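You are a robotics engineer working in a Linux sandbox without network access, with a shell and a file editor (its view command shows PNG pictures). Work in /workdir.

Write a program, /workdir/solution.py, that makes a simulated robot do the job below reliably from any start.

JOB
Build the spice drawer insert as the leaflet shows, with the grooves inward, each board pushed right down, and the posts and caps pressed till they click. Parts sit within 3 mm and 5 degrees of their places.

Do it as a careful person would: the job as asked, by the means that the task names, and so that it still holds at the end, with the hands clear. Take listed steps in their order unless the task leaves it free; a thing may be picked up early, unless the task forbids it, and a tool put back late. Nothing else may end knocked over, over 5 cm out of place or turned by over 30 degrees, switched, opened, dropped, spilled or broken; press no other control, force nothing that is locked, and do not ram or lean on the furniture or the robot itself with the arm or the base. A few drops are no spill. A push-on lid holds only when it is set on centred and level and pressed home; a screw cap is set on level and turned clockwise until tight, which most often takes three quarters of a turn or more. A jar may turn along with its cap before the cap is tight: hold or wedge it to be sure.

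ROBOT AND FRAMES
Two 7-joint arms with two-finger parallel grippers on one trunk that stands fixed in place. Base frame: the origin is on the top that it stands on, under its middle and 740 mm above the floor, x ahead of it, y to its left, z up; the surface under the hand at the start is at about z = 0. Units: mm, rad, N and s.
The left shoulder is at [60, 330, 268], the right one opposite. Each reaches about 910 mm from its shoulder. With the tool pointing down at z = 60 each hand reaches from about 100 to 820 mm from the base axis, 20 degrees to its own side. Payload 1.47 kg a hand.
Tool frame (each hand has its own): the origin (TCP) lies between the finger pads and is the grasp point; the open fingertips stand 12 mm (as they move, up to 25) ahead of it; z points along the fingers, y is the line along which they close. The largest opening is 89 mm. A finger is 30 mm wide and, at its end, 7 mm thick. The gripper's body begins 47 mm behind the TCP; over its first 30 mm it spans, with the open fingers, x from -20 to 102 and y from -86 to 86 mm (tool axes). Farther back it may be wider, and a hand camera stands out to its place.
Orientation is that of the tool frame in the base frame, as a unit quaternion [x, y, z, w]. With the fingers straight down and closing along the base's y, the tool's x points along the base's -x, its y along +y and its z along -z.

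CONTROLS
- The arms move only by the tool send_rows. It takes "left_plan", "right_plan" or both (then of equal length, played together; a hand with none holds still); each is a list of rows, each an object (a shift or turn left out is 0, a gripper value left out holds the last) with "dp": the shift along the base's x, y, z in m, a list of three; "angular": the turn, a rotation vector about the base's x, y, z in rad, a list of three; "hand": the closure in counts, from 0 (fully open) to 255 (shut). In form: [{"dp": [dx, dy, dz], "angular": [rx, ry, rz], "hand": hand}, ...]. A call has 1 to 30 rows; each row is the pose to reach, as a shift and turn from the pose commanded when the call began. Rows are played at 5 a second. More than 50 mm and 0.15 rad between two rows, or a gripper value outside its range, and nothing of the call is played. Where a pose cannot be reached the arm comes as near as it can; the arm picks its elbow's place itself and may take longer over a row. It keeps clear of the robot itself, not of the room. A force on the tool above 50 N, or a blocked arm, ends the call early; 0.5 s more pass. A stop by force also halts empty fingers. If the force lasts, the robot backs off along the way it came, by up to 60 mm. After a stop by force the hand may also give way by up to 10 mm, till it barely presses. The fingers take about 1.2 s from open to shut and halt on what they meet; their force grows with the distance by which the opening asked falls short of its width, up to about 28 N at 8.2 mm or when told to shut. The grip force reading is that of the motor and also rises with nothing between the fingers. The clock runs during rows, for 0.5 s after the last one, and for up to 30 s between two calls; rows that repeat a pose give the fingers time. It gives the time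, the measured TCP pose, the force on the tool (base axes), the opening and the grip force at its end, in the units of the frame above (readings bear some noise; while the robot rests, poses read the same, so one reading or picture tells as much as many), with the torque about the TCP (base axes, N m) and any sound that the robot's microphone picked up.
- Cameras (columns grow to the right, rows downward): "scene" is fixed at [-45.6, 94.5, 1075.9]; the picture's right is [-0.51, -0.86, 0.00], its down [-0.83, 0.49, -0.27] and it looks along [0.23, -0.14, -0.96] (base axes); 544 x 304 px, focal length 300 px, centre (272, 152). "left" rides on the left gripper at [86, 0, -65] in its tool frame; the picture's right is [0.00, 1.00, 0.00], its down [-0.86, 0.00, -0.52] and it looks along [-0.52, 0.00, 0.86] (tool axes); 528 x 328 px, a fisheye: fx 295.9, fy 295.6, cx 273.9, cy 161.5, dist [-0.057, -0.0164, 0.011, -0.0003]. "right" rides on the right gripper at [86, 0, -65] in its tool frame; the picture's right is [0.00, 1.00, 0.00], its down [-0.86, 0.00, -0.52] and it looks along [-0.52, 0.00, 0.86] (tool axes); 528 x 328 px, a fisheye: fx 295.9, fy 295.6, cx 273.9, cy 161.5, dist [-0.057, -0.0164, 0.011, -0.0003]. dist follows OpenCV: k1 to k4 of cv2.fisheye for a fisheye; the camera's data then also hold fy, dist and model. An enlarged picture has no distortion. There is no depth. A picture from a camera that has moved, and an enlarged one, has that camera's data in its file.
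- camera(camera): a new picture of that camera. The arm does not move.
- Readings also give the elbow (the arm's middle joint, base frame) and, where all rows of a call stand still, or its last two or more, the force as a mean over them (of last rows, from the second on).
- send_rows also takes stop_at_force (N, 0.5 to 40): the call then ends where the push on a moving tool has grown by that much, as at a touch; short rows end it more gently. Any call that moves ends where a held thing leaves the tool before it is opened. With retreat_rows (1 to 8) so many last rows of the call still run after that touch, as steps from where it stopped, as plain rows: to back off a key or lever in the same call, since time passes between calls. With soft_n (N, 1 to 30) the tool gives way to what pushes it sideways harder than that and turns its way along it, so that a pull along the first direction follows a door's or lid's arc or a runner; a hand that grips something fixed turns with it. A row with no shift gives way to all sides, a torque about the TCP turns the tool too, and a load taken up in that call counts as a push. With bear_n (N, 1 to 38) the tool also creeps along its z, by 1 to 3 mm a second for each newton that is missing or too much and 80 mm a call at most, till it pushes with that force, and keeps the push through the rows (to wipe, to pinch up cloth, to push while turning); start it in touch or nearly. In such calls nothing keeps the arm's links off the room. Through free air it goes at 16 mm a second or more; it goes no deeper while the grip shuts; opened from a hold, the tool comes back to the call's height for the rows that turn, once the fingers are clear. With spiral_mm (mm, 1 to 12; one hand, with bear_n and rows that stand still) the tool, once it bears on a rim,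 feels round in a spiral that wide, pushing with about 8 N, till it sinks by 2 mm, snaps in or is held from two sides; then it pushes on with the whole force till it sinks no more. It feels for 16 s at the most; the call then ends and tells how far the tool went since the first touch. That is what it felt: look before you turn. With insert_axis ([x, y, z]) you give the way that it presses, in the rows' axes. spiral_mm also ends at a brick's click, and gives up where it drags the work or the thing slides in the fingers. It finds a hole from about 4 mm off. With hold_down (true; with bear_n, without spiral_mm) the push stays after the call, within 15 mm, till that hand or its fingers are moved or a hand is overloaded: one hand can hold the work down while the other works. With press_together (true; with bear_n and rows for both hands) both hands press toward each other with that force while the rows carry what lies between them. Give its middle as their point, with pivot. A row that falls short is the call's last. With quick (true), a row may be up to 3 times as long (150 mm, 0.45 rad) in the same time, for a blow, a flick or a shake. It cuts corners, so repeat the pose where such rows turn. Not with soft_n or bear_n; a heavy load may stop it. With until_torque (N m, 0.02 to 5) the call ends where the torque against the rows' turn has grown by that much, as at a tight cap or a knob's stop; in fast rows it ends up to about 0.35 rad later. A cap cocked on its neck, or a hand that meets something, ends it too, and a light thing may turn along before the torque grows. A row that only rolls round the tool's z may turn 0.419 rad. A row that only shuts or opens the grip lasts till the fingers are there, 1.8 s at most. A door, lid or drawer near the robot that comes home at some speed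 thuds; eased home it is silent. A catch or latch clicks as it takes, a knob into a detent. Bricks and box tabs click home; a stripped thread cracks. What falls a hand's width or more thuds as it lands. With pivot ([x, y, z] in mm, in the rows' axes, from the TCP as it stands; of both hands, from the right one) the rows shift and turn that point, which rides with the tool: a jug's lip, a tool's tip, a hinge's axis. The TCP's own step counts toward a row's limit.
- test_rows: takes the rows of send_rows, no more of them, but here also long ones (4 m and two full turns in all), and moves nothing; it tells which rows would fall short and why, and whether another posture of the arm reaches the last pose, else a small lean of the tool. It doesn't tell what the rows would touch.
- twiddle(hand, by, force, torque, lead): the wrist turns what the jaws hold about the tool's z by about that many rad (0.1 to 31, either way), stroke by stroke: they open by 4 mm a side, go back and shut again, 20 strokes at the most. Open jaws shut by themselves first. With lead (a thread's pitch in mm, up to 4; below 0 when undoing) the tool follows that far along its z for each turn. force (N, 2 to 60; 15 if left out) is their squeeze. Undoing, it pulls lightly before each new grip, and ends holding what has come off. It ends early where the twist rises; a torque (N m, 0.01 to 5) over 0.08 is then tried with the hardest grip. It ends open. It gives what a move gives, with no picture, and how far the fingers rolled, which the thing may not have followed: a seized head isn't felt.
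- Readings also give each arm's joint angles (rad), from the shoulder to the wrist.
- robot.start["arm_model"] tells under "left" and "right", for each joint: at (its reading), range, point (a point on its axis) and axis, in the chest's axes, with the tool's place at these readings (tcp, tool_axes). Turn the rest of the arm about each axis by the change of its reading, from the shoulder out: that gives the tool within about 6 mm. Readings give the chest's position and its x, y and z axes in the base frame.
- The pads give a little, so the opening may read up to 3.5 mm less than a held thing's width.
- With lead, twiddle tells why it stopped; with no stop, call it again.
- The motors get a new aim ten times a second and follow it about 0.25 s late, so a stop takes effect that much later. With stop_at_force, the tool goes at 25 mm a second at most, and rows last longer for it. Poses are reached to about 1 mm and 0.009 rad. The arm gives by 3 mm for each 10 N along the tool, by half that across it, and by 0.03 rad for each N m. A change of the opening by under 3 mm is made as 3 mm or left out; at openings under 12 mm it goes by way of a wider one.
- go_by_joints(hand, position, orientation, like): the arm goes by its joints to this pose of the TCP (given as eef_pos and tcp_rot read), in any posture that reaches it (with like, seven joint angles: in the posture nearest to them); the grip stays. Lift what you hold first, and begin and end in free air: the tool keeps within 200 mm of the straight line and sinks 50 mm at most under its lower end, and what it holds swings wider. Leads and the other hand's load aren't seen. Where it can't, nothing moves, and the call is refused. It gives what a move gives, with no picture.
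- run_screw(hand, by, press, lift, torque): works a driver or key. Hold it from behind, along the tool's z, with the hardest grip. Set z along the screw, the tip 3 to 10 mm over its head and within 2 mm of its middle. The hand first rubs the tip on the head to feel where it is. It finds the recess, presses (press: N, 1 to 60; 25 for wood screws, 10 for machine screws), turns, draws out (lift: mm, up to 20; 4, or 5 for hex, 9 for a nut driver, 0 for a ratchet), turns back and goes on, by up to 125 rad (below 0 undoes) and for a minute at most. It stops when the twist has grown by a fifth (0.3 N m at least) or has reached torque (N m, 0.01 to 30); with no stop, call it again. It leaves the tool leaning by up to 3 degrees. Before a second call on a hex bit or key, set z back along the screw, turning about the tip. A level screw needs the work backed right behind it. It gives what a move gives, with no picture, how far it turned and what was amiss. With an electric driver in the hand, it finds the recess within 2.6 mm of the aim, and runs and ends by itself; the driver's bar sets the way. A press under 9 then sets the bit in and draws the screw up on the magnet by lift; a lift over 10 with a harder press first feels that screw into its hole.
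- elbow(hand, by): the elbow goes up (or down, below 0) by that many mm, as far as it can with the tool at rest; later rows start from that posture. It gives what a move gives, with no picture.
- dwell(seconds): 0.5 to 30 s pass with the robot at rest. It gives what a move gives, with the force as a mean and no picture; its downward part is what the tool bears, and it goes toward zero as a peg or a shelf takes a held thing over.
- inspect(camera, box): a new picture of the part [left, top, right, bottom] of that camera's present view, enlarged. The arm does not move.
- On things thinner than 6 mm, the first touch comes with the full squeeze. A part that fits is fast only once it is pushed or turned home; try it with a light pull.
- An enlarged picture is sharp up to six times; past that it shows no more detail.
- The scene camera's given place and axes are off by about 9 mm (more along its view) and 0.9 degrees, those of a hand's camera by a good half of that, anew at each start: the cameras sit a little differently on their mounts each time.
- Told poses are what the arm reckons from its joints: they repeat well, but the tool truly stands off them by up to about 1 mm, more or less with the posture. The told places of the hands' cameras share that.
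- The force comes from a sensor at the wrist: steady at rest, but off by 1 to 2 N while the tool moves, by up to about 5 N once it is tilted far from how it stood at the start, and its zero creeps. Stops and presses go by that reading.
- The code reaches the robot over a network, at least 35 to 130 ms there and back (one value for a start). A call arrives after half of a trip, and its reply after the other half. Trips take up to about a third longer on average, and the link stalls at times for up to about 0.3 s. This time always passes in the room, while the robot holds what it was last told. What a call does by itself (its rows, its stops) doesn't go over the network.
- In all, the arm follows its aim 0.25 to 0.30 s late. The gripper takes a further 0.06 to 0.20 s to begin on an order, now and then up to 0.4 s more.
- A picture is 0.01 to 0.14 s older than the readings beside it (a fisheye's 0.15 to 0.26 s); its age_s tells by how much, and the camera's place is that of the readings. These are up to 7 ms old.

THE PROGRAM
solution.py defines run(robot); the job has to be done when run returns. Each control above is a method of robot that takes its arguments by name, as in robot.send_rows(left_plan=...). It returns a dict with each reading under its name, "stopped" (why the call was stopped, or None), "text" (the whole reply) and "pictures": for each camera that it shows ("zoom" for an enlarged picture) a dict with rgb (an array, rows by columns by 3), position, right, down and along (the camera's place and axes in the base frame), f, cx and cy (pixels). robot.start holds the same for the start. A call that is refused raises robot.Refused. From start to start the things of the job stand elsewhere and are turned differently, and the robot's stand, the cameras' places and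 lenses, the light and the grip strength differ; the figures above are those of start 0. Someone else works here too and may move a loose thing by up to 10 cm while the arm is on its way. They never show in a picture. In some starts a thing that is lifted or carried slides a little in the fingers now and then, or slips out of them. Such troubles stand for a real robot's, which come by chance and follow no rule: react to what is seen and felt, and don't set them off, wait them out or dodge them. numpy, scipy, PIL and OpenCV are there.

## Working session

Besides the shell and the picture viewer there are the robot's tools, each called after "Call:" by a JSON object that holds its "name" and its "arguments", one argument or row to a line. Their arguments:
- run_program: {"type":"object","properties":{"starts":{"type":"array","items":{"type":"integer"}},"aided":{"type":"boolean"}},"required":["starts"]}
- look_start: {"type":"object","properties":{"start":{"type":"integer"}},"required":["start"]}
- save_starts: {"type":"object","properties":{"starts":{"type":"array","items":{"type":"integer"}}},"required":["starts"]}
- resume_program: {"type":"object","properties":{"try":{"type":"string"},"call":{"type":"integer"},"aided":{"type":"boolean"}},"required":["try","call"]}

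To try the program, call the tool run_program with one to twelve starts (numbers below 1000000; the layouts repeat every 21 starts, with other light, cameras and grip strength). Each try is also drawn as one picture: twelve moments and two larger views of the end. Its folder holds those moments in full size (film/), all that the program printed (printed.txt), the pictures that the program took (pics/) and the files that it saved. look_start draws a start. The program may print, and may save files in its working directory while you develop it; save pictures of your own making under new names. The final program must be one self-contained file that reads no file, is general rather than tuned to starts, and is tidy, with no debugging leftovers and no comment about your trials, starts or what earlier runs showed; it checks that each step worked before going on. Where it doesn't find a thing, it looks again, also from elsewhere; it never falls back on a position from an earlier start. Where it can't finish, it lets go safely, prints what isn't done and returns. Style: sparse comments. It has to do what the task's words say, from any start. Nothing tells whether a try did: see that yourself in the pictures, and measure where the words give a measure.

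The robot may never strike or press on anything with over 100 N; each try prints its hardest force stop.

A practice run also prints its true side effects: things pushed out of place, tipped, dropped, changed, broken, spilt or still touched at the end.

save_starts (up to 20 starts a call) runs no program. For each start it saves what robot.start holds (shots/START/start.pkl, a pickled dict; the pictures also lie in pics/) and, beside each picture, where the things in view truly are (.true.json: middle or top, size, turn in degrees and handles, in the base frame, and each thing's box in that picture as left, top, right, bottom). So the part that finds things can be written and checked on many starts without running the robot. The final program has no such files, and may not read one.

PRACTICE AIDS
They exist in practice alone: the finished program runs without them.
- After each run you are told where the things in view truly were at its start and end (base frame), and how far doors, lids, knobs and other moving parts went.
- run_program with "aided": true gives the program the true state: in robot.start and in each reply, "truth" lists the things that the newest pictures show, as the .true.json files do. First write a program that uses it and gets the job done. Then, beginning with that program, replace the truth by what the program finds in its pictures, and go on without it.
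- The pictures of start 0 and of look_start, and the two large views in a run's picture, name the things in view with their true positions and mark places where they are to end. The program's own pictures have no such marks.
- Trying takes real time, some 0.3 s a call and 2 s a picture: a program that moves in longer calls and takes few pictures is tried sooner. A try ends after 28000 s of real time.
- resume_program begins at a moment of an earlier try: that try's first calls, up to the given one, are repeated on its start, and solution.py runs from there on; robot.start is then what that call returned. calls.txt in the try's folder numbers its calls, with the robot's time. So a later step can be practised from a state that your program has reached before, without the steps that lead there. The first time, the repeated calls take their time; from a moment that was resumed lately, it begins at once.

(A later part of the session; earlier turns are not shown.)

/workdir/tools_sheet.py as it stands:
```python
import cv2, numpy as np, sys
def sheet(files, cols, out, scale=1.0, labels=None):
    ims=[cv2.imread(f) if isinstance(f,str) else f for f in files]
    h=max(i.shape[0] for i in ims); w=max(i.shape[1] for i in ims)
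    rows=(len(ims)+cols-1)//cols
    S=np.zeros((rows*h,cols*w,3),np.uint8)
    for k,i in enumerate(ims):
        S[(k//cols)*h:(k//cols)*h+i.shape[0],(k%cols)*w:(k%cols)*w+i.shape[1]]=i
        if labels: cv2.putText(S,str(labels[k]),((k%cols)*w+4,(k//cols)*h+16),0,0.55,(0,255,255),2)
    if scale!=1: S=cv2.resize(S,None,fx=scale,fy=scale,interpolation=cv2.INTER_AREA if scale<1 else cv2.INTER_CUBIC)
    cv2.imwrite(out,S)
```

```bash
cd /workdir && sed -n 500,980p src/f_job.py
```

```text
        self.grasp(arm, thing, grasp)
        arm.follow([moved(arm.aim, dz=30)], 8)
        return arm

    def grasp(self, arm, thing, grasp, **options):
        """Goes down on the thing and shuts the fingers on it."""
        T = thing.pose @ grasp.pose
        arm.follow([moved(T, dz=42)])
        arm.follow([T], 5, stop_at_force=6)
        if not near(arm.pose, T, 3, 2):
            raise Lost(f'the fingers met something on the way to a {thing.kind.name}')
        pose = frame((inv(arm.pose) @ T)[:3, 3]) @ inv(grasp.pose)
        if grasp.width > 45:
            arm.open_to(grasp.width - grasp.slack - 9)
        if arm.width > grasp.width - grasp.slack - 6:
            arm.shut(**options)
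        log('grip', thing.kind.name, round(grasp.width, 1), arm.width, (inv(arm.pose) @ T)[:3, 3], arm.force)
        if not -4.5 - grasp.slack < arm.width - grasp.width < 1.5 + grasp.slack:
            raise Lost(f'the fingers did not close on a {thing.kind.name}')
        arm.load = Thing(thing.kind, moved(pose, dy=-pose[1, 3]))

    def touch(self, arm, thing, points, depth, shift=(0, 0, 0)):
        """Takes the shut fingertips to a point on the thing, or up to a depth below it, with room for the shift.

        Gives the tool pose that has them at that point.
        """
        others, tips = self.relief(but=thing), []
        for (k, point), yaw, lean in itertools.product(enumerate(points), range(0, 360, 15), (0, 10, -10, 20, -20)):
            T = tips_at(point, yaw, lean)
            if arm.strain(T) < np.inf:
                P = arm.points(T, 0)
                tips.append((k / 2 + abs(lean) / 4 + others.crowding(P) + others.crowding(P + shift), moved(T, dz=8), T))
        goal = self.hover(arm, tips, np.eye(4), 0, 35, 0).tag
        arm.shut()
        self.lower(arm, moved(goal, dz=-depth), 4)
        return goal

    def ways_out(self, thing, headings, lengths):
        """The shifts, by their headings from the thing's own, that nothing blocks; first those after which it is best taken.

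        A lying post would roll if it went far to the side.
        """
        kind, relief, P, ways = thing.kind, self.relief(but=thing), skin(thing.boxes(), 6) + (0, 0, 2), []
        for heading, length in itertools.product(headings, lengths):
            shift = rot('z', yaw_of(thing.pose) + heading) @ (length, 0, 0)
            blocked = [(relief.depths(P + t * shift, 2) > 0).mean() for t in (0, 0.4, 0.7, 1)]
            rolls = kind is LYING and length * abs(np.sin(np.radians(heading))) > 31
            if max(blocked) < blocked[0] + 0.03 and not rolls and self.inland(thing.pose[:3, 3], shift):
                poses = [(0, moved(thing.pose, *shift) @ turn, thing) for turn in kind.turns[::3]]
                ease = min((choice.cost + grasp.cost for arm, grasp in itertools.product(self.arms, kind.grasps[::1 + len(kind.grasps) // 50])
                            for choice in self.holds(arm, relief, poses, grasp)), default=30)
                room = min(self.room(thing.pose[:3, 3] + shift, relief), 150)
                ways.append((ease - room / 10 + length / 30 + 8 * self.tried['drag', heading], heading, shift))
        return [way[1:] for way in sorted(ways, key=lambda way: way[0])]

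    def drag(self, thing):
        """Moves a part with the shut fingertips to where a hand can take it more easily; False if there is no such way.

        What lies flat is pulled along under them, and a board that stands or leans is pushed by its end.
        """
        kind, (middle, half) = thing.kind, thing.boxes()[0]
        pushed = not isinstance(kind, Small) and not (isinstance(kind, Fallen) and kind.flat and kind.square)
        ways = self.ways_out(thing, (0, 180), (65,)) if pushed else self.ways_out(thing, range(0, 360, 30), (25, 55, 85))
        arms = sorted(self.arms, key=lambda arm: abs(norm(middle[:3, 3] - arm.shoulder) - 480))
        for (heading, shift), arm in itertools.product(ways[:3] if self.tried['drag'] < 5 else [], arms):
            if pushed:
                points = apply(middle, [((half[0] + 22) * (1 if heading else -1), 0, z) for z in (0, -8, 8, -15, 15)])
            else:
                points = apply(thing.pose, summit(kind) + [(x * half[0], y, 0) for x in (0, 0.5, -0.5) for y in (0, 4, -4)])
            try:
                self.touch(arm, thing, points, -2 if pushed else 10, shift * (1 + 0.1 * pushed))
            except Trouble:
                self.withdraw()
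                continue
            log('drag', kind.name, thing.pose[:3, 3], pushed, heading, shift)
            self.tried.update(['drag', ('drag', heading)])
            start = arm.pose
            with contextlib.suppress(Short):
                if not pushed:
                    self.press(arm, 8, arm.pose[2, 3] - 5)
                arm.follow([moved(arm.aim, *(shift * (1 + 0.1 * pushed)))], 5, stop_at_force=12 if pushed else 22)
            log('dragged', arm.pose[:3, 3], arm.force)
            thing.pose = moved(thing.pose, *(shift * min(1, norm(gap(start, arm.pose)[0]) / norm(shift))))
            arm.follow([moved(arm.aim, *(-0.05 * shift * pushed + (0, 0, 5)))])
            arm.rise(55)
            return True
        return False

    @staticmethod
    def room(point, relief):
        """How far the point is from all that rises above a finger's reach, with low things counting as farther off."""
        P = grid(around(frame(point), 150), 6.0, point[2]).reshape(-1, 3)
        heights = relief.depths(P, 2)
        return np.min(norm(P - point) * (1 + 60 / heights.clip(1)), where=heights > 3, initial=150)

    def hover(self, arm, targets, grip, opening, height, hand=None):
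        """Takes the hand to a height above the target that suits best, and gives that choice."""
        relief = self.relief()
        self.park(self.arms[arm is self.left])
        for _ in range(2):
            choices = self.ranked(arm, relief, targets, grip, opening)
            for choice in choices[:12] + choices[12::len(choices) // 12 + 1]:
                if self.approach(arm, choice.tool, opening, arm.load, relief):
                    self.above(arm, choice.tool, height, hand, hand)
                    arm.clicked = False
                    return choice
            self.home(arm)
        raise Trouble(f'the {arm.name} hand cannot get to its place')

    def bring(self, arm, targets, height):
        arm.load.doubt = 1
        return self.hover(arm, targets, inv(arm.load.pose), arm.width + 9, height).tag

    def seats(self, kind, seat):
        return [(0, self.base @ seat @ turn, seat @ turn) for turn in kind.turns]

    def spots(self, kind, near_to, count, cork=True):
        """Free places for a part, each in twelve turns: on the cork or on the table, whichever is wished for first."""
        relief, body = self.relief(), skin(posed(kind.rest, kind.body), 8)
        body = np.concatenate([body + (x, y, 2) for x, y in rect(18, 18)] + [body + (0, 0, 2)])
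        inner = [self.base @ flat(x, y) for y in (0, 45, -45) for x in (0, 50, -50, 85, -85)]
        outer = sorted((flat(x, y) for x in range(180, 520, 40) for y in range(-660, 330, 40)), key=lambda T: norm(gap(T, near_to)[0]))
        poses = (T @ flat(0, 0, yaw) for T in (inner + outer if cork else outer + inner) for yaw in range(0, 360, 30))
        free = (T @ kind.rest for T in poses if relief.depth(apply(T, body * (1, 1, 0) + (0, 0, 2)), 2) < 0)
        return list(itertools.islice(free, count))

    def places(self, kind, near_to):
        """Targets for setting a part down as it is."""
        spots = self.spots(kind, near_to, 300, cork=isinstance(kind, Small))
        return [(k / 24, T, resting(kind, T)) for k, T in enumerate(spots)]

    def align(self, arm, seat, height):
        """Brings the load to a height above its seat, going by what the camera shows; gives the tool's final goal."""
        for _ in range(3):
            view, load = arm.look(), arm.load
            if not self.track(view.without(load)):
                raise Lost('the base is not where it was')
            if load.kind in BOARDS:
                log('in hand', *gap(load.pose, load.kind.in_hand(view, load.pose)) * np.array([[1], [1000]]), data=(load.kind.name, load.pose))
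                load.pose = load.kind.in_hand(view, load.pose)
            goal = self.base @ seat @ inv(load.pose)
            d, w = gap(arm.pose, moved(goal, dz=height))
            log('align', d, 1000 * w)
            if np.abs(d).max() > 3:
                arm.follow([at_height(goal, arm.aim[2, 3])], 15)
                if arm.follow([moved(goal, dz=height)], 5, stop_at_force=3):
                    raise Trouble(f'a {load.kind.name} met something above its seat')
                continue
            step = np.r_[d, w] * (np.abs(np.r_[d, w]) > (0.75, 0.75, 3, 0.007, 0.007, 0.0055))
            if not step.any():
                break
            arm.send([nudged(arm.aim, step)])
        return moved(arm.aim, dz=goal[2, 3] - arm.pose[2, 3])

    def lower(self, arm, goal, force):
        """Goes down toward the goal until something resists; gives the height that is left."""
        arm.follow([moved(goal, dz=-2)], 5, stop_at_force=force)
        log('lower', round(arm.pose[2, 3] - goal[2, 3], 1), arm.force, arm.torque, arm.clicked)
        return arm.pose[2, 3] - goal[2, 3]

    def rub(self, arm, middle, radius, start):
        """Rubs the load round a circle on what it rests on."""
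        middle = at_height(middle, arm.pose[2, 3] - 3)
        arm.send([middle] + [moved(middle, *(rot('z', start + a) @ (radius, 0, 0))) for a in range(0, 361, 30)] + [middle])
        log('rub', radius, round(middle[2, 3] + 3 - arm.pose[2, 3], 1), arm.force)

    def sink(self, arm, kind, goal):
        """Lowers a post or a cap to its catch, rubbing it round in growing circles while it rests on the rim."""
        for k, (radius, start) in enumerate(RUBS):
            height = self.lower(arm, goal, 5)
            if height < kind.rim - 3.5 or arm.clicked:
                return True
            if height > kind.rim + 3:
                break
            goal = goal if k else at_height(arm.aim, goal[2, 3])
            self.rub(arm, goal, radius, start)
        return False

    def slide(self, arm, goal, axes):
        """Lowers a board in its grooves. From each ledge that it comes to rest on, it hops to the sides until it passes."""
        height, k = self.lower(arm, goal, 8), 0
        while height > 18 and k < len(HOPS):
            aside = moved(goal, *(axes[:, :2] @ HOPS[k]))
            lifted = at_height(aside, arm.pose[2, 3] + 3)
            arm.send([at_height(arm.aim, lifted[2, 3]), lifted, lifted])
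            log('hop', HOPS[k])
            ledge, height, k = height, self.lower(arm, aside, 8), k + 1
            if height < ledge - 5:
                goal, k = aside, 0
        return height <= 18

    def yielded(self, arm, dz, drift=np.zeros(2)):
        """Moves up or down a little, against a drift or a force to the side, so that what is pressed stays upright."""
        side = arm.force[:2] / 2.5 * (np.abs(arm.force[:2]) > 2) - drift * (np.abs(drift) > 1)
        arm.send([moved(arm.aim, *side.clip(-1.2, 1.2), dz)])

    def press(self, arm, force, lowest):
        """Presses down in steps up to the force, or only lightly once there has been a click."""
        start = arm.pose
        for _ in range(20):
            force = min(force, 15) if arm.clicked else force
            if arm.force[2] > force - 2 or arm.pose[2, 3] < lowest:
                break
            try:
                self.yielded(arm, -np.clip((force - arm.force[2]) / 8, 1.2, 2.2), gap(start, arm.pose)[0][:2])
            except Trouble:
                if not arm.clicked:
                    raise
            log('press', round(arm.pose[2, 3], 1), arm.force, arm.clicked, gap(start, arm.pose)[0][:2])

    def release(self, arm, height=70):
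        arm.load = None
        for _ in range(3):
            if arm.force[2] > 8:
                self.yielded(arm, (arm.force[2] - 3) / 5)
        arm.open_to(min(arm.width + 9.5, OPEN))
        arm.rise(height)

    def put_down(self, arm, targets=None):
        """Sets the load down on one of the targets, or as it is on a free place close by."""
        kind = arm.load.kind
        choice = self.hover(arm, targets or self.places(kind, arm.pose), inv(arm.load.pose), arm.width + 9, 45)
        if self.lower(arm, moved(choice.tool, dz=-18), 2.5) > 55:
            raise Trouble(f'a {kind.name} met something on its way down')
        if not isinstance(kind, Small):
            self.press(arm, 10, choice.tool[2, 3] - 20)
        if isinstance(kind, Fallen) and kind.inverted:
            self.release(arm, 12)
            arm.follow([moved(arm.aim, *(35 * arm.aim[:3, 1] + (0, 0, 12)))], 5, hand=40)
            raise Lost(f'a {kind.name} that was upside down has been laid flat')
        self.loose.append(choice.tag)
        self.release(arm)

    def hand_over(self, giver):
        """Turns a board that is held by its edges upright in the air, where the other hand takes it by its faces."""
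        taker, board, held = self.arms[giver is self.left], giver.load.kind.board, giver.load.pose @ giver.load.kind.straight
        point = np.array([390, -230 * giver.side, 220])
        out = np.degrees(np.arctan2(*(point - giver.shoulder)[1::-1]))
        self.go(giver, max((frame(point, wrist(out - roll, 0, roll)) for roll in (90, -90)), key=lambda T: (T @ held)[2, 2]))
        thing = astray(board, giver.pose @ held)
        grasps = [Grasp(abs(x) / 30, pinch((x, 0, board.height - 10), yaw, 0), board.width, 28, 1)
                  for x in np.arange(-70, 71, 10) for yaw in (0, 180) if norm(apply(thing.pose, (x, 0, 0))[:2] - point[:2]) > 58]
        try:
            giver.parked = True
            grasp = self.hover(taker, [(g.cost, thing.pose @ g.pose, g) for g in grasps], np.eye(4), 28, 110, 28).tag
        finally:
            giver.parked = False
        self.grasp(taker, thing, grasp, soft_n=4)
        giver.load = None
        giver.open_to(giver.width + 20)
        giver.follow([giver.aim @ frame((0, 0, -100))], 14)
        return taker

    def recover(self, thing):
        """Takes up a board that lies astray and sets it down upright, or at least flat in the open."""
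        kind = thing.kind
        arm = self.pick(kind, self.lifted(thing))
        if kind.flat and kind.square and arm.width > kind.board.height - 5 and self.tried['hand over'] < 3:
            self.tried['hand over'] += 1
            arm = self.hand_over(arm)
        self.put_down(arm)

    def stand_post(self):
        """Lifts a lying post and stands it on the base's cork, or lays it there if the hand cannot turn it up."""
        targets = [(k / 50, T @ LYING.upright, Thing(STANDING, T)) for k, T in enumerate(self.spots(STANDING, self.base, 36))]
        targets += [(20, T, Thing(LYING, T)) for T in self.spots(LYING, self.base, 12)]
        self.put_down(self.pick(LYING, targets), targets)

    def turn_cap(self, kind):
        """Lifts a cap that isn't the right way up and sets it down a quarter turn nearer to that."""
        cap = self.busy().pose if self.busy() else next(thing.pose for thing in self.loose if thing.kind is kind)
        targets = [(k / 24, T @ kind.tipped, Thing(RIGHTED[kind], T)) for k, T in enumerate(self.spots(RIGHTED[kind], cap, 120, False))]
        self.put_down(self.pick(kind, targets), targets)

    def level(self, arm):
        """Rests a board on a flat place, which levels it in the fingers, and lets go if it has slid far in them."""
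        kind = arm.load.kind
        choice = self.hover(arm, [(k / 12, T, None) for k, T in enumerate(self.spots(kind, arm.pose, 72))],
                            inv(arm.load.pose), arm.width + 9, 45)
        self.lower(arm, moved(choice.tool, dz=-6), 7)
        for _ in range(3):
            self.press(arm, 16, choice.tool[2, 3] - 12)
        if arm.force[2] < 9:
            raise Trouble('a board did not come to rest')
        held = arm.pose @ arm.load.pose
        T = flat(held[0, 3], held[1, 3], yaw_of(held), choice.part[2, 3])
        log('levelled', round(held[2, 3] - T[2, 3], 1))
        if abs(held[2, 3] - T[2, 3]) > 6:
            self.loose.append(Thing(kind, T, doubt=-5))
            return self.release(arm)
        arm.load = Thing(kind, inv(arm.pose) @ T)
        arm.rise(20)

    @contextlib.contextmanager
    def fitting(self, arm, thing):
        """Lists the thing as fitted once it has left the fingers; one that slips out may well have dropped into its seat."""
        try:
            yield
        finally:
            if not arm.load:
                self.fitted.append(thing)

    def fit_board(self, kind, seat):
        if self.busy() and self.busy().load.doubt:
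            self.level(self.busy())
        arm = self.pick(kind, self.seats(kind, seat))
        thing = Thing(kind, self.bring(arm, self.seats(kind, seat), 95), doubt=1)
        goal = self.align(arm, thing.pose, 70)
        goal = Entry(arm, goal).run()
        with self.fitting(arm, thing):
            if not self.slide(arm, goal, (self.base @ thing.pose)[:3, :3]):
                raise Trouble(f'a {kind.name} stuck on its way down')
            self.press(arm, 14, goal[2, 3] - 4)
            thing.doubt = abs(arm.pose[2, 3] - goal[2, 3]) > 1.2 or arm.force[2] < 8
            self.release(arm)

    def fit_small(self, kind, seat):
        """Presses a post into its socket, or a cap onto its post."""
        arm = self.busy()
        if arm and arm.load.doubt:
            self.put_down(arm)
        for _ in range(4):
            if kind is STANDING and not any(thing and thing.kind is kind for thing in self.loose + [arm.load for arm in self.arms]):
                self.stand_post()
        arm = self.pick(kind, self.seats(kind, seat))
        thing = Thing(kind, self.bring(arm, self.seats(kind, seat), kind.rim + 45), doubt=3)
        with self.fitting(arm, thing):
            goal = self.align(arm, thing.pose, kind.rim + 4)
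            if not self.sink(arm, kind, goal):
                raise Trouble(f'a {kind.name} did not go in')
            self.press(arm, 40, goal[2, 3] - kind.give)
            if not arm.clicked and arm.force[2] < 5:
                raise Lost(f'a {kind.name} found no seat')
            self.release(arm)
            thing.doubt *= not arm.clicked

    def press_home(self, thing):
        """Presses a part that may not be home with the shut fingertips, which also feel whether it is there at all."""
        arm, kind, board = self.right, thing.kind, thing.kind in BOARDS
        goal = self.touch(arm, thing, apply(self.base @ thing.pose, [summit(kind)]), 0)
        seated = arm.pose[2, 3] < goal[2, 3] + 6 or not board and self.sink(arm, kind, goal)
        touched = arm.aim
        if seated:
            self.press(arm, 22 if board else 47, goal[2, 3] - 4)
        height, force = arm.pose[2, 3] - goal[2, 3], arm.force[2]
        log('home', kind.name, round(height, 1), force, arm.clicked)
        arm.follow([touched], 4)
        arm.rise(60)
        if not arm.clicked and (not seated or force < 10):
            self.tried['miss'] += 1
            if self.tried['miss'] % 2 == 0:
                self.fitted.remove(thing)
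            raise Lost(f'a {kind.name} was not felt on its seat')
        if not arm.clicked and (height > 2.5 or force < (18 if board else 42)):
            raise Trouble(f'a {kind.name} is not home')
        thing.doubt = 0 if arm.clicked else thing.doubt - 1

    def pushes(self, arm, wanted):
        """Fingertip poses beside the base, each with a shift through its middle that takes its corners away from the column."""
        relief, found = Relief(self.ground, [b for thing in self.loose for b in thing.boxes()]), []
        rim = skin([box((-150, -110, 6), (150, 110, 6))], 5)
        rim = rim[~within(np.eye(4), rim, 149, 109)]

        def room(T):
            return min(norm(apply(T, np.c_[SOCKETS, np.zeros(4)])[:, :2] - arm.shoulder[:2]).min(), 150)

        def clear(T):
            return (relief.depth(apply(T, rim), 6) < 0 and relief.depth(apply(T, rim * (1, 1, 2)), 12) < 0
                    and all(relief.depth(apply(blend(self.base, T, t), rim), 2) < 0 for t in (0.5, 0.75)))

        log('room', round(room(self.base)))
        sides = ((0, 150), (90, 110), (180, 150), (270, 110)) if room(self.base) < wanted else ()
        for (side, half), slant, length in itertools.product(sides, (0, 12, -12, 24, -24), range(14, 45, 6)):
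            edge, out = self.base @ flat(0, 0, side, 3 - BASE_TOP), rot('z', slant)[:, 0]
            shift = -length * edge[:3, :3] @ out
            gain = room(moved(self.base, *shift)) - room(self.base) - length / 10
            for yaw, lean in itertools.product((90, -90), (0, 10, -10, 20, -20)) if gain > 8 and clear(moved(self.base, *shift)) else ():
                T = edge @ tips_at(out * (half + 17) / out[0], yaw, lean)
                cost = abs(lean) / 10 + abs(slant) / 12 - gain / 3 + relief.crowding(arm.points(T, 0) + shift)
                found.append((cost, T, shift * (1 + 5 / length)))
        return [(c.cost, c.tool, c.tag) for c in self.ranked(arm, self.relief(), found, np.eye(4), 0)]

    def make_room(self, arm):
        """Pushes the base a little with the shut fingertips where a corner lies too close to the arm's column."""
        for wanted in (125, 118, 110):
            self.settled, pushes = self.base, self.pushes(arm, wanted)
            if not pushes:
                break
            _, T, _, shift = self.hover(arm, pushes, np.eye(4), 0, 30, 0)
            arm.shut()
            if self.lower(arm, moved(T, dz=2), 4) < 2:
                arm.follow([moved(arm.aim, *shift)], 5, stop_at_force=15)
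                log('pushed', shift, gap(T, arm.pose)[0], arm.force)
                self.base = moved(self.base, *(gap(T, arm.pose)[0][:2] * (1 - 5 / norm(shift))))
            arm.follow([moved(arm.aim, *(-4 * shift / norm(shift)))])
            arm.rise(40)
            self.find_base(self.overlook(arm, 0))
        self.settled = self.base

    def withdraw(self):
        """Lifts the hands out of whatever they were doing, the empty one first."""
        for arm in sorted(self.arms, key=lambda arm: arm.load is not None):
            if not arm.parked:
                if not arm.load:
                    arm.open_to(min(arm.width + 10, OPEN))
                arm.rise(np.clip((170 if arm.load else 330) - arm.aim[2, 3], 5, 90))

    def persist(self, action):
        """Does the action, and after a setback looks round as need be and does it again."""
        lost = False
        for k, turn in enumerate(TURNS):
            try:
                if k:
                    self.withdraw()
                if lost or k % 3 == 0 < k and self.ready:
                    self.take_stock(turn)
                if k % 4 == 0 < k and self.busy():
                    self.put_down(self.busy())
                return action(turn)
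            except Trouble as why:
                print('setback:', why)
                log('SETBACK', why)
                trouble, lost = why, isinstance(why, Lost) and self.ready
                if not isinstance(why, Stuck):
                    places = [arm.pose[:2, 3] for arm in self.arms if not arm.parked]
                    self.trail = places + [p for p in self.trail[:3] if all(norm(p - q) > 50 for q in places)]
        raise trouble

    def step(self):
        if self.fitted and self.fitted[-1].doubt:
            return self.press_home(self.fitted[-1])
        for thing in [self.busy().load] if self.busy() else self.loose[:]:
            if isinstance(thing.kind, Fallen):
                with contextlib.suppress(Stuck):
                    return self.recover(thing)
            if thing.kind in RIGHTED:
                return self.turn_cap(thing.kind)
        if not self.busy() and not near(self.base, self.settled, 15, 5):
            self.make_room(self.right)
        kind, seat = STEPS[len(self.fitted)]
        (self.fit_board if kind in BOARDS else self.fit_small)(kind, seat)
        self.tried.clear()

    def undone(self):
        return STEPS[sum(not thing.doubt for thing in self.fitted):]

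    def build(self):
        if not self.ready:
            self.wake()
            self.persist(self.get_to_know)
        self.ready = True
        for _ in range(4 * len(STEPS)):
            if self.undone():
                self.persist(lambda _: self.step())

    def finish(self):
        """Sets down what is still held, takes the hands away and says what is left to do."""
        for action in (self.withdraw, lambda: self.busy() and self.put_down(self.busy()),
                       lambda: self.park(self.left), lambda: self.park(self.right)):
            with contextlib.suppress(Trouble):
                action()
        left = collections.Counter(kind.name for kind, _ in self.undone())
        print('not fitted: ' + ', '.join(f'{n} x {name}' for name, n in left.items()) if left else 'the insert is built')


def run(robot):
    job = Job(robot)
    try:
        job.build()
    except Trouble as why:
        print('gave up:', why)
        log('TROUBLE', why)
    job.finish()
```

```bash
cd /workdir && cat tmp/c5.py; echo ------; cat tmp/c4.py; echo -----; cat exp/x_caps.py; echo ----; cat exp/data.py; cat sub.py
```

```text
exec(open('/workdir/exp/data.py').read())
ims=[]
for arg in sys.argv[1:]:
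    run,ns=arg.split(':'); run=glob.glob('runs/'+run)[0]
    cs=calls(run); R={r[0]:r for r in records(run) if r[1]=='examine'}
    for n in map(int,ns.split(',')):
        _,_,(k,T,seen),m=R[n]; v=view_at(cs,n,m)
        starts = [Q for _, Q in CAP.spot(v, around(T, 65), T[2, 3], 1, 1.0, (yaw_of(T),))]
        t = next(filter(None, (Cap.identify(v, Q) for Q in starts + [T])), None) or Thing(CAP,(starts+[T])[0])
        tr=[(t['centre'],t['tilt']) for t in v.truth if 'cap' in t['name'] and norm(np.array(t['centre'][:2])-T[:2,3])<50]
        print(run[5:],n,type(t.kind).__name__,t.pose[:2,3],round(yaw_of(t.pose)),tr)
        im=draw(v,silhouette('shade',t.kind.shape,apply(inv(t.pose),v.eye)),t.pose); im=cv2.resize(im,(300,300)); cv2.putText(im,f'{run[-2:]} {n}',(4,16),0,0.5,(255,255,255)); ims.append(im)
while len(ims)%5: ims.append(0*ims[0])
cv2.imwrite('tmp/s.png',np.vstack([np.hstack(ims[k:k+5]) for k in range(0,len(ims),5)]))
------
exec(open('/workdir/exp/data.py').read())
out=[]; res=collections.defaultdict(list)
def log(*a,**k): out.append(a[1:])
for run in sorted(glob.glob('runs/06[23]*')+glob.glob('runs/049*')):
    cs=None
    for r in records(run):
        if r[1]=='examine' and r[2][0] in ('Cap','Upturned','OnEdge'):
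            cs=cs or calls(run)
            v=view_at(cs,r[0],r[3]); T=r[2][1]; out.clear(); t=time.time()
            starts = [Q for _, Q in CAP.spot(v, around(T, 65), T[2, 3], 1, 1.0, (yaw_of(T),))]
            seen = next(filter(None, (Cap.identify(v, Q) for Q in starts + [T])), None)
            res[seen and type(seen.kind).__name__].append((run[5:8]+run[13:],r[0],*map(float,out[-1][1:4])))
for k,v in res.items():
    print(k,len(v))
    if k=='Cap': print(sorted(v,key=lambda x:x[2])[:6]); print(sorted(v,key=lambda x:x[3])[:6])
    else: print(v)
-----


# ---- harness: let caps fall in all attitudes, then set them upright on the cork
_choose=Job.choose
SPARE=[]
def _choose2(job,kind,targets):
    spare=[t for t in job.loose if t.kind is CAP and any(norm(t.pose[:2,3]-p)<12 for p in SPARE)]
    for t in spare: t.kind=_IDLE
    try: return _choose(job,kind,targets)
    finally:
        for t in spare: t.kind=CAP
_IDLE=Cap(); Job.choose=_choose2
def _one(job):
    for thing in [job.busy().load] if job.busy() else job.loose[:]:
        if thing.kind in RIGHTED: return job.turn_cap(thing.kind)
    targets=[(k/24,T,Thing(CAP,T)) for k,T in enumerate(job.spots(CAP,job.base,72))]
    job.put_down(job.pick(CAP,targets),targets)
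    SPARE.append(job.loose[-1].pose[:2,3]); log('DONE'); return True
def _build(job):
    job.wake(); job.persist(job.get_to_know); job.ready=True
    rng=np.random.default_rng(int(abs(job.left.pose[0,3]*1000+job.base[1,3]*10))+CAPSEED)
    caps=[t for t in job.loose if t.kind is CAP]
    for k,cap in enumerate(caps[:3]):
        SPARE[:]=[t.pose[:2,3] for t in job.loose if t.kind is CAP and norm(t.pose[:2,3]-cap.pose[:2,3])>12]
        try:
            arm=job.persist(lambda _: job.pick(CAP,[(0,flat(300,-560,y,80),None) for y in range(0,360,30)]))
            for _ in range(30):
                lean=rng.uniform(*LEANS); T=frame((rng.uniform(200,450),rng.uniform(-640,-540),rng.uniform(*HEIGHTS)),wrist(rng.uniform(0,360),lean))
                if arm.strain(T)<4 and job.relief().crowding(arm.points(T,50))<1 and job.travel(arm,T): break
            arm.load=None; arm.open_to(55); log('DROPPED',T[:3,3],round(lean)); job.trail=[T[:2,3]]
            job.withdraw(); job.take_stock(0)
            for _ in range(6):
                if job.persist(lambda _: _one(job)): break
        except Trouble as why: log('FAILED',why); job.withdraw()
Job.build=_build
CAPSEED=1; LEANS=(45,80); HEIGHTS=(55,80)
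----
import sys,glob,pickle,time,os
sys.path.insert(0,'/workdir')
for _f in sorted(glob.glob('/workdir/src/*.py')): exec(compile(open(_f).read(),_f,'exec'))
from tools_sheet import sheet
np.set_printoptions(precision=2, suppress=True, linewidth=220)
def calls(run):
    f=open(run+'/calls.pkl','rb'); out=[]
    while True:
        try: c=pickle.load(f)
        except Exception: return out
        if c[0]=='skip': out+=[out[0]]*c[1]; continue
        if isinstance(c[2],dict):
            if 'left_grip_width' in c[2]: last=c[2]
            else: c[2].update({k:v for k,v in last.items() if k.startswith(('left_','right_'))})
        out.append(c)
def pic(p): return dict(p,rgb=cv2.imdecode(p['rgb'],1))
def view_of(c,cams):
    n,kw,r=c; cam=kw['camera']; p=r['pictures'].get('zoom') or r['pictures'][cam]
    v=View(pic(p),cams[cam],r[cam+'_grip_width']); v.name=cam; v.truth=r.get('truth'); return v
TAGS='Rcal0 Rcal1 Rcal2 Rcal3 Rcal4 Rlong Rshort Rcap0 Rcap1 Lpost0 Lpost1 Lcal0 Lcal1 Lcal2'.split()
def survey(i):
    cs=calls(f'/workdir/runs/01{2 if i<10 else 3}_start{i}'); out={}; k=-1; cams={'left':Camera(),'right':Camera()}
    for c in cs:
        if c[0]=='camera': k+=1; out[TAGS[k]]=view_of(c,cams); out[TAGS[k]].zooms=[]
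        if c[0]=='inspect': out[TAGS[k]].zooms.append(view_of(c,cams))
    return out
def truth(V,name):
    out={}
    for v in V.values():
        for t in v.truth:
            if t['name']==name: out[tuple(t['centre'])]=t
    return list(out.values())
def ortho(v,x0,x1,y0,y1,res,z=0,image=None):
    X,Y=np.meshgrid(np.arange(x1,x0,-res),np.arange(y1,y0,-res),indexing='ij')
    P=np.stack([X,Y,0*X+z],-1); uv=v.px(P)
    return v.sample(v.rgb if image is None else image,uv),v.inside(uv)&~hidden(v.eye,P,v.blockers,2),P
def bgr(im): return np.ascontiguousarray(np.clip(im,0,255).astype(np.uint8)[...,::-1])
def draw(v,outline,T,scale=1,im=None,col=(0,0,255)):
    if im is None: im=cv2.resize(bgr(v.rgb),None,fx=scale,fy=scale,interpolation=cv2.INTER_CUBIC)
    for u in v.px(apply(T,outline.P)):
        if np.abs(u).max()<3000: cv2.circle(im,tuple(np.round(((u+.5)*scale-.5)*16).astype(int)),12,col,-1,cv2.LINE_AA,4)
    return im
def rectified(v,T,w,h,res,tick=1,gain=1.0):
    """picture on plane z=0 of frame T; x right, y up"""
    X,Y=np.meshgrid(np.arange(-w,w,res)+res/2,np.arange(h,-h,-res)-res/2)
    P=apply(T,np.stack([X,Y,0*X],-1)); im=bgr(v.sample(v.rgb,v.px(P))*gain)
    H,W=im.shape[:2]
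    for k in range(-int(w),int(w)+1,tick):
        x=int(round((k+w)/res)); cv2.line(im,(x,H-1),(x,H-(14 if k%5==0 else 6)),(0,255,255) if k else (0,0,255),1)
    for k in range(-int(h),int(h)+1,tick):
        y=int(round((h-k)/res)); cv2.line(im,(0,y),(14 if k%5==0 else 6,y),(0,255,255) if k else (0,0,255),1)
    return im
def profile(v,T,a,b,half=0.5,kind='bright',res=0.05):
    a,b=np.array(a,float),np.array(b,float); L=norm(b-a); u=(b-a)/L; n=np.cross(u,(0,0,1))
    s=np.arange(0,L,res); P=a+s[:,None,None]*u+np.linspace(-half,half,9)[:,None]*n
    y=v.sample(v[kind],v.px(apply(T,P))).mean(1); d=gaussian_filter1d(y,3,order=1)/res
    pk=[k for k in range(1,len(s)-1) if abs(d[k])>=abs(d[k-1]) and abs(d[k])>abs(d[k+1]) and abs(d[k])>0.15*np.abs(d).max()]
    return [(round(float((a+s[k]*u)@u),2),round(float(d[k]),2)) for k in pk]
def log(*a,**k): pass
def records(run):
    f=open(run+'/data.pkl','rb'); out=[]
    while True:
        try: out.append(pickle.load(f))
        except Exception: return out
def view_at(cs,n,mounts):
    while cs[n][0] not in ('camera','inspect'): n-=1
    cams={}
    for k,(m,t) in mounts.items(): cams[k]=Camera(); cams[k].mount=m; cams[k].table=t
    return view_of(cs[n],cams)
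KINDS={'Standing':STANDING,'Lying':LYING,'Cap':CAP}
def sub(f,a,b,n=1):
    f='/workdir/src/'+f; s=open(f).read(); assert s.count(a)==n,(f,a,s.count(a)); open(f,'w').write(s.replace(a,b))
def block(f,a,b,new):
    f='/workdir/src/'+f; s=open(f).read(); assert s.count(a)==1,(f,a,s.count(a)); i=s.index(a); j=s.index(b,i) if b else len(s); open(f,'w').write(s[:i]+new+s[j:])
A,B,C,D,E,F='a_core.py b_see.py c_parts.py d_arm.py e_room.py f_job.py'.split()
```

```bash
cd /workdir && cat src/a_core.py src/b_see.py
```

```text
"""Builds the spice drawer insert: posts, sides, dividers and caps, in the leaflet's order."""
import collections
import contextlib
import copy
import functools
import itertools

import cv2
import numpy as np
from scipy.ndimage import gaussian_filter1d
from scipy.spatial.transform import Rotation

DOWN = np.diag([-1.0, 1.0, -1.0])
LENS = np.array([[0.0, -0.8561, -0.5168, 86.2], [1.0, 0.0, 0.0, 0.0],
                 [0.0, -0.5168, 0.8561, -64.6], [0.0, 0.0, 0.0, 1.0]])
MOUNT_PRIOR = (0.5, 0.5, 0.5, 0.25, 0.25, 0.25)
TIP = 25.3
TABLE = (-104, 684, -774, 410)
COLUMN = (60, 330)


class Trouble(Exception):
    """A step did not go as planned."""


class Short(Trouble):
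    """An arm could not follow its path."""


class Lost(Trouble):
    """A part is not where it was last seen."""


class Stuck(Lost):
    """No part of a kind can be taken."""


# ---------------------------------------------------------------- geometry

def rot(axis, deg):
    return Rotation.from_euler(axis, deg, degrees=True).as_matrix()


def frame(p=(0, 0, 0), R=None):
    T = np.eye(4)
    T[:3, 3] = p
    if R is not None:
        T[:3, :3] = R
    return T


def flat(x, y, yaw=0.0, z=0.0):
    return frame((x, y, z), rot('z', yaw))


def inv(T):
    return frame(-T[:3, :3].T @ T[:3, 3], T[:3, :3].T)


def apply(T, P):
    return np.asarray(P, float) @ T[:3, :3].T + T[:3, 3]


def moved(T, dx=0.0, dy=0.0, dz=0.0):
    return frame((dx, dy, dz)) @ T


def at_height(T, z):
    return moved(T, dz=z - T[2, 3])


def twist(v):
    """Frame from a shift in mm and a rotation vector in mrad."""
    return frame(v[:3], Rotation.from_rotvec(np.asarray(v[3:6]) / 1000).as_matrix())


def gap(A, B):
    """Shift and rotation vector that take A to B."""
    return B[:3, 3] - A[:3, 3], Rotation.from_matrix(B[:3, :3] @ A[:3, :3].T).as_rotvec()


def near(A, B, mm, deg):
    d, w = gap(A, B)
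    return norm(d) <= mm and norm(w) <= np.radians(deg)


def blend(A, B, t):
    d, w = gap(A, B)
    return frame(A[:3, 3] + t * d, Rotation.from_rotvec(t * w).as_matrix() @ A[:3, :3])


def nudged(T, v):
    """T shifted by v[:3] and turned about its own origin by the rotation vector v[3:]."""
    return frame(T[:3, 3] + v[:3], Rotation.from_rotvec(v[3:]).as_matrix() @ T[:3, :3])


def fill(path, step, turn):
    """Poses along a path, after its first one, at most a step and a turn apart."""
    poses = []
    for A, B in zip(path, path[1:]):
        d, w = gap(A, B)
        n = int(np.ceil(max(norm(d) / step, norm(w) / turn) - 1e-6))
        poses += [blend(A, B, k / n) for k in range(1, n + 1)]
    return poses


def thinned(path, n):
    return [path[k] for k in np.unique(np.linspace(0, len(path) - 1, n).round().astype(int))]


def norm(v):
    return np.linalg.norm(v, axis=-1)


def wrap(deg, period=360.0):
    return (deg + period / 2) % period - period / 2


def yaw_of(T):
    return np.degrees(np.arctan2(T[1, 0], T[0, 0]))


def wrist(yaw, lean=0.0, roll=0.0):
    """Tool axes; a positive lean raises the camera's side, and without a roll the jaws close level."""
    return Rotation.from_euler('ZYX', (yaw, lean, roll), degrees=True).as_matrix() @ DOWN


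def wrist_angles(T):
    R = T[:3, :3] @ DOWN
    yaw = np.degrees(np.arctan2(-R[0, 1], R[1, 1]) if abs(R[2, 1]) < abs(R[2, 0]) else np.arctan2(R[1, 0], R[0, 0]))
    R = rot('z', -yaw) @ R
    return np.r_[yaw, np.degrees(np.arctan2(-R[(2, 1), (0, 2)], R[(0, 1), (0, 1)]))]


def eye_pose(eye, yaw, lean):
    R = wrist(yaw, lean)
    return frame(np.asarray(eye, float) - R @ LENS[:3, 3], R)


def view_pose(point, dist, yaw, lean, above=6.0):
    """Tool pose from which the point shows a little above the picture's middle."""
    R = wrist(yaw, lean)
    a = np.radians(above)
    return frame(np.asarray(point, float) - R @ apply(LENS, (0, -dist * np.sin(a), dist * np.cos(a))), R)


def within(T, P, a, b):
    q = apply(inv(T), P)
    return (np.abs(q[..., 0]) < a) & (np.abs(q[..., 1]) < b)


def box(lo, hi):
    lo, hi = np.array(lo, float), np.array(hi, float)
    return frame((lo + hi) / 2), np.abs(hi - lo) / 2


def posed(T, boxes):
    return [(T @ B, half) for B, half in boxes]


def skin(boxes, step):
    """Points on the faces of the boxes."""
    points = []
    for T, half in boxes:
        P = np.stack(np.meshgrid(*(np.linspace(-h, h, int(2 * h / step) + 2) for h in half)), -1).reshape(-1, 3)
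        points.append(apply(T, P[(np.abs(P) > half - 1e-6).any(1)]))
    return np.concatenate(points)


def inside(P, boxes, grow=0.0):
    """Which points lie in one of the boxes."""
    out = np.zeros(P.shape[:-1], bool)
    for T, half in boxes:
        out |= (np.abs(apply(inv(T), P)) < half + grow).all(-1)
    return out


def hidden(eye, P, boxes, grow=0.0):
    """Which points lie behind one of the boxes as seen from the eye."""
    out = np.zeros(P.shape[:-1], bool)
    for T, half in boxes:
        o = (eye - T[:3, 3]) @ T[:3, :3]
        d = (P - eye) @ T[:3, :3]
        d = np.where(np.abs(d) < 1e-9, 1e-9, d)
        a, b = (-half - grow - o) / d, (half + grow - o) / d
        near, far = np.minimum(a, b).max(-1), np.maximum(a, b).min(-1)
        out |= (near < far) & (far > 0) & (near < 1)
    return out


def tip_reach(width):
    return float(np.interp(width, [0, 25, 47, 68, 89], [24.6, TIP, 23.6, 19.2, 12.3]))


def finger_boxes(width):
    tip, y, boxes = tip_reach(width), width / 2, []
    for s in (1, -1):
        boxes += [box((-16.5, s * y, tip - 42), (16.5, s * (y + 7), tip)),
                  box((-8, s * y, tip - 42), (8, s * (y + 13), tip - 11)),
                  box((-17, s * y, tip - 62), (17, s * (y + 19), tip - 36)),
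                  box((-17, s * y, tip - 95), (17, s * min(y + 53, 87), tip - 58))]
    return boxes


def hand_boxes(width):
    """The fingers, the gripper, its camera and the wrist."""
    return finger_boxes(width) + [box((-30, -56, -62), (30, 56, -35)), box((-41, -56, -152), (41, 56, -60)),
                                  box((-60, -25, -118), (-30, 25, -73)), box((38, -30, -125), (116, 30, -62)),
                                  box((60, -30, -62), (104, 30, -44)), box((-46, -46, -292), (46, 46, -150))]


@functools.lru_cache
def hand_points(width):
    boxes = hand_boxes(width)
    return np.r_[skin(boxes[:8], 7), skin(boxes[8:-1], 10), skin(boxes[-1:], 16)]


RING = np.array([rot('z', a) @ ((76, 0, -247) + rot('y', b) @ (52, 0, 0)) for a in range(0, 360, 8) for b in range(0, 360, 20)])


# ---------------------------------------------------------------- pictures

class Camera:
    """What is learnt about a hand camera: how it sits on its mount and how it shows the table's colour."""

    def __init__(self):
        self.mount = np.zeros(6)
        self.table = None


class View:
    """A hand camera's picture, with the tool pose that it was taken from."""

    def __init__(self, pic, camera, width):
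        self.rgb = np.asarray(pic['rgb'], np.float32)
        u, _, v = np.linalg.svd(np.array([pic['right'], pic['down'], pic['along']], float).T)
        self.told = frame(pic['position'], u @ v)
        self.tool = self.told @ inv(LENS)
        self.dist = pic.get('dist') if pic.get('model') == 'fisheye' else None
        self.f = np.array([pic['f'], pic.get('fy') or pic['f']], float)
        self.c = np.array([pic['cx'], pic['cy']], float) - (0.0 if self.dist is None else 0.45)
        self.size = np.array(self.rgb.shape[1::-1])
        self.blockers = posed(self.tool, finger_boxes(width))
        self.camera, self.maps, self.smalls = camera, {}, None
        if camera.table is None:
            camera.table = self.table_colour()

    @property
    def cam(self):
        return self.told @ twist(self.camera.mount)

    @property
    def eye(self):
        return self.cam[:3, 3]

    @property
    def area(self):
        """The part of the table that lies near enough to show well."""
        x, y, _ = self.eye
        return max(x - 260, TABLE[0]), min(x + 260, TABLE[1]), max(y - 240, TABLE[2]), min(y + 240, TABLE[3])

    def without(self, load):
        """The view less what the load, if any, takes up of it."""
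        view = copy.copy(self)
        view.blockers = self.blockers + (load.boxes(self.tool) if load else [])
        return view

    def px(self, P, cam=None):
        cam = self.cam if cam is None else cam
        q = (np.asarray(P, float) - cam[:3, 3]) @ cam[:3, :3]
        if self.dist is None:
            return self.c + self.f * q[..., :2] / np.maximum(q[..., 2:], 1e-3)
        r = np.maximum(np.hypot(q[..., 0], q[..., 1]), 1e-9)
        a = np.minimum(np.arctan2(r, q[..., 2]), 1.5)
        k, a2 = self.dist, a * a
        a = a * (1 + a2 * (k[0] + a2 * (k[1] + a2 * (k[2] + a2 * k[3]))))
        return self.c + self.f * q[..., :2] * (a / r)[..., None]

    def inside(self, uv, margin=1.0):
        ok = ((uv >= margin) & (uv <= self.size - 1 - margin)).all(-1)
        return ok if self.dist is None else ok & (norm(uv - self.c) < 285 - margin)

    def shows(self, P, margin=1.0, grow=2.0):
        P = np.asarray(P, float)
        return self.inside(self.px(P), margin) & ~hidden(self.eye, P, self.blockers, grow)

    def sample(self, image, uv):
        shape = uv.shape[:-1]
        uv = uv.reshape(-1, 2).astype(np.float32)
        n = len(uv)
        uv = np.concatenate([uv, np.zeros((1024 - n % 1024, 2), np.float32)]).reshape(-1, 1024, 2)
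        out = cv2.remap(image, uv, None, cv2.INTER_LINEAR, borderMode=cv2.BORDER_REPLICATE)
        return out.reshape((-1,) + image.shape[2:])[:n].reshape(shape + image.shape[2:])

    def mean(self, kind, P):
        """The mean of a map over those of the points that show."""
        P = np.asarray(P, float).reshape(-1, 3)
        P = P[self.shows(P)]
        return float(self.sample(self[kind], self.px(P)).mean()) if len(P) else np.nan

    def table_colour(self):
        P = grid((0, 600, -700, 380), 8.0, 0.0)
        c = np.log(self.sample(cv2.blur(self.rgb, (3, 3)), self.px(P))[self.shows(P)] + 2)
        c = c[c[:, 1] > np.percentile(c[:, 1], 25)]
        red = c[:, 0] - c[:, 1]
        return np.exp(np.median(c[np.abs(red - np.percentile(red, 15)) < 0.06], 0)).astype(np.float32)

    def __getitem__(self, kind):
        """A map of the picture, with the colours taken relative to the table's."""
        if not self.maps:
            rel = (self.rgb + 2) / self.camera.table
            r, g, b = np.log(cv2.GaussianBlur(rel, (0, 0), 0.7 if self.dist is not None else 1.5)).transpose(2, 0, 1)
            wood, grey = ramp(r - b, 0.14, 0.32), ramp((r + b) / 2 - g, 0.05, 0.14)
            table = (1 - wood) * (1 - grey)
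            level = np.median(g[table > 0.8]) if (table > 0.8).mean() > 0.05 else 0.0
            dark, redness = ramp(level - g, 0.35, 0.7), r - g - 0.2 * (g - level)
            r, g, b = (rel / np.exp(level)).transpose(2, 0, 1)
            self.maps = dict(wood=wood, table=table, metal=grey * (1 - wood) * (1 - dark), black=grey * (1 - wood) * dark,
                             bright=0.55 * r + 0.35 * g + 0.1 * b, timber=r - 0.75 * b, steel=3 * (b - 0.85 * g),
                             shade=-(r + g + b) / 3, pale=wood * (1 - dark), redness=redness, colour=np.dstack([r, g, b]))
        return np.ascontiguousarray(self.maps[kind], np.float32)


def ramp(x, lo, hi):
    return np.clip((x - lo) / (hi - lo), 0, 1)


def grid(area, res, z):
    x, y = np.meshgrid(np.arange(area[0], area[1], res), np.arange(area[2], area[3], res))
    return np.stack([x, y, np.full_like(x, z)], -1)


def around(T, r):
    return T[0, 3] - r, T[0, 3] + r, T[1, 3] - r, T[1, 3] + r


def rect(a, b, x=0.0, y=0.0):
    return np.array([(x - a, y - b), (x + a, y - b), (x + a, y + b), (x - a, y + b)], float)


def disc(r, n=24):
    a = np.arange(n) * 2 * np.pi / n
    return r * np.c_[np.cos(a), np.sin(a)]


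def stencil(polygons, yaw, res, half):
    size = 2 * half + 1
    fine = np.zeros((4 * size, 4 * size), np.uint8)
    for p in polygons:
        uv = 4 * (p @ rot('z', yaw)[:2, :2].T / res + half) + 1.5
        cv2.fillPoly(fine, [np.round(16 * uv).astype(np.int32)], 255, shift=4)
    return cv2.resize(fine, (size, size), interpolation=cv2.INTER_AREA).astype(np.float32) / 255


def match(image, seen, P, cores, rims, yaws, apart, count=1):
    """Places on a level grid where the image is high within all cores and low in all rims, as (score, pose)."""
    res = P[0, 1, 0] - P[0, 0, 0]
    half = int(max(norm(p).max() for p in cores + rims) / res) + 1
    seen = seen.astype(np.float32)
    best, turn = np.full(seen.shape, -1.0), np.zeros(seen.shape)

    def mean(kernel, unseen):
        weight = cv2.filter2D(seen, -1, kernel / kernel.sum(), borderType=cv2.BORDER_CONSTANT)
        total = cv2.filter2D(image * seen, -1, kernel / kernel.sum(), borderType=cv2.BORDER_CONSTANT)
        return np.where(weight > 0.5, total / np.maximum(weight, 0.5), unseen)

    for yaw in yaws:
        outside = 1 - stencil(cores, yaw, res, half)
        score = (np.min([mean(stencil([p], yaw, res, half), -9) for p in cores], 0)
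                 - np.max([mean(stencil([p], yaw, res, half) * outside, 9) for p in rims], 0))
        turn, best = np.where(score > best, yaw, turn), np.maximum(score, best)
    found = []
    for _ in range(count):
        k = np.unravel_index(best.argmax(), best.shape)
        if best[k] > 0:
            found.append((float(best[k]), flat(P[k][0], P[k][1], turn[k], P[k][2])))
        best[norm(P[..., :2] - P[k][:2]) < apart] = -1
    return found


def scan(view, kind, area, res, z, *args):
    """Matches on a level plane in one of the view's maps, with the grey feet of the arms' columns blanked out."""
    P = grid(area, res, z)
    x, y, _ = np.moveaxis(view.eye + (P - view.eye) * (view.eye[2] - 8) / (view.eye[2] - z), -1, 0)
    clear = np.hypot(x - COLUMN[0], np.abs(y) - COLUMN[1]) > 66
    return match(view.sample(view[kind], view.px(P)) * clear, view.shows(P), P, *args)


class Outline:
    """Points on a thing's edges, with the edge's direction and the side on which the picture is higher."""

    def __init__(self, kind):
        self.kind = kind
        self.P, self.along, self.high = np.zeros((3, 0, 3))

    def line(self, a, b, high, step, trim=0.0):
        a, b = np.array(a, float), np.array(b, float)
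        length = norm(b - a)
        n = max(1, round((length - 2 * trim) / step))
        t = trim + (np.arange(n) + 0.5) * (length - 2 * trim) / n
        along = np.tile((b - a) / length, (n, 1))
        self.P = np.r_[self.P, a + t[:, None] * along]
        self.along, self.high = np.r_[self.along, along], np.r_[self.high, np.tile(high, (n, 1))]
        return self

    def loop(self, polygon, z, step, sign=1, trim=0.0, skip=()):
        """The edges of a level, anticlockwise polygon; the picture is higher inside it if the sign is positive."""
        for k, (a, b) in enumerate(zip(polygon, np.roll(polygon, -1, 0))):
            if k not in skip:
                self.line((*a, z), (*b, z), sign * np.array([a[1] - b[1], b[0] - a[0], 0]) / norm(b - a), step, trim)
        return self

    def join(self, other, T):
        self.P, R = np.r_[self.P, apply(T, other.P)], T[:3, :3].T
        self.along, self.high = np.r_[self.along, other.along @ R], np.r_[self.high, other.high @ R]


def silhouette(kind, corners, eye):
    """The outline of a convex body as seen from the eye; the picture is higher inside it."""
    middle = corners.mean(0)
    axes = np.linalg.svd((middle - eye)[None])[2]
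    q = (corners - eye) @ axes.T
    rim = corners[cv2.convexHull((q[:, 1:] / q[:, :1]).astype(np.float32), returnPoints=False)[:, 0]]
    outline = Outline(kind)
    for a, b in zip(rim, np.roll(rim, -1, 0)):
        n = np.cross(b - a, a - eye)
        outline.line(a, b, n * np.sign(n @ (middle - a)) / norm(n), 1.5)
    return outline


def find_edges(view, outline, T, reach, blockers=()):
    """Looks for each edge point within reach (mm) of its expected place.

    Gives the points tried, which of them were found, where in the picture, the normals there and pixels per mm.
    """
    P = apply(T, outline.P)
    uv = view.px(P)
    tried = np.flatnonzero(view.shows(P, 4, 1.0) & ~hidden(view.eye, P, blockers, 0.8))
    P, uv = P[tried], uv[tried]
    t = view.px(P + 0.1 * outline.along[tried] @ T[:3, :3].T) - uv
    t /= norm(t)[:, None] + 1e-9
    n = np.c_[-t[:, 1], t[:, 0]]
    scale = ((view.px(P + 0.1 * outline.high[tried] @ T[:3, :3].T) - uv) * n).sum(1) / 0.1
    n, scale = n * np.sign(scale)[:, None], np.abs(scale)
    radius = np.clip(reach * scale, 1.5, 45)
    s = np.arange(-radius.max(initial=2) - 4, radius.max(initial=2) + 4, 0.5)
    xy = uv[:, None, None] + s[:, None, None] * n[:, None, None] + np.arange(-2.0, 3)[:, None] * t[:, None, None]
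    slope = 2 * gaussian_filter1d(view.sample(view[outline.kind], xy).mean(2), 2 if view.dist is not None else 3, 1, order=1)
    slope = norm(slope) if outline.kind == 'colour' else slope
    peak = (slope >= np.roll(slope, 1, 1)) & (slope >= np.roll(slope, -1, 1)) & (np.abs(s) <= radius[:, None])
    k = (peak * np.sqrt(np.maximum(slope, 0)) * (1 - 0.5 * (s / radius[:, None]) ** 2)).argmax(1).clip(1, len(s) - 2)
    i = np.arange(len(k))
    a, b, c = slope[i, k - 1], slope[i, k], slope[i, k + 1]
    at = uv + n * (s[k] + 0.25 * np.clip((a - c) / np.minimum(a - 2 * b + c, -1e-9), -1, 1))[:, None]
    return tried, peak[i, k] & (b > 0.012) & view.inside(at, 2), at, n, scale


def fit(views, outline, T, free, reaches, blockers=(), camera=None):
    """Moves a thing (and the mount of a camera, if given) until its edges meet those in the pictures.

    The free motions are indices into its own shift and turn. Gives the pose and the share of edge points that agree.
    """
    free, share = list(free), 0.0
    for reach in reaches:
        seen = [(view, *find_edges(view, outline, T, reach, blockers)) for view in views]
        if sum(ok.sum() for _, _, ok, *_ in seen) < 8:
            return T, 0.0

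        def placed(x):
            v = np.zeros(6)
            v[free] = x[:len(free)]
            return T @ twist(v)

        def misses(x):
            out, Q = [], apply(placed(x), outline.P)
            for view, tried, ok, at, n, scale in seen:
                cam = view.told @ twist(x[-6:]) if camera else view.cam
                miss = ((view.px(Q[tried[ok]], cam) - at[ok]) * n[ok]).sum(1)
                out.append(miss / np.maximum(0.25 * reach * scale[ok], 0.4))
            return np.concatenate(out)

        x = np.r_[np.zeros(len(free)), camera.mount if camera else []]
        prior = np.r_[np.where(np.array(free) < 3, 0.5 / reach, 0.007), MOUNT_PRIOR if camera else []] ** 2
        miss = misses(x)
        J = np.stack([(misses(x + step) - miss) / 0.01 for step in 0.01 * np.eye(len(x))], 1)
        for k in range(8):
            Jw = J / (1 + (miss / max(1, 4 - k)) ** 2)[:, None]
            x = x - np.linalg.solve(Jw.T @ J + np.diag(prior), Jw.T @ miss + prior * x)
            miss = misses(x)
        T = placed(x)
        if camera:
            camera.mount = x[-6:]
        share = (np.abs(miss) < 2).sum() / sum(len(tried) for _, tried, *_ in seen)
    return T, share
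```

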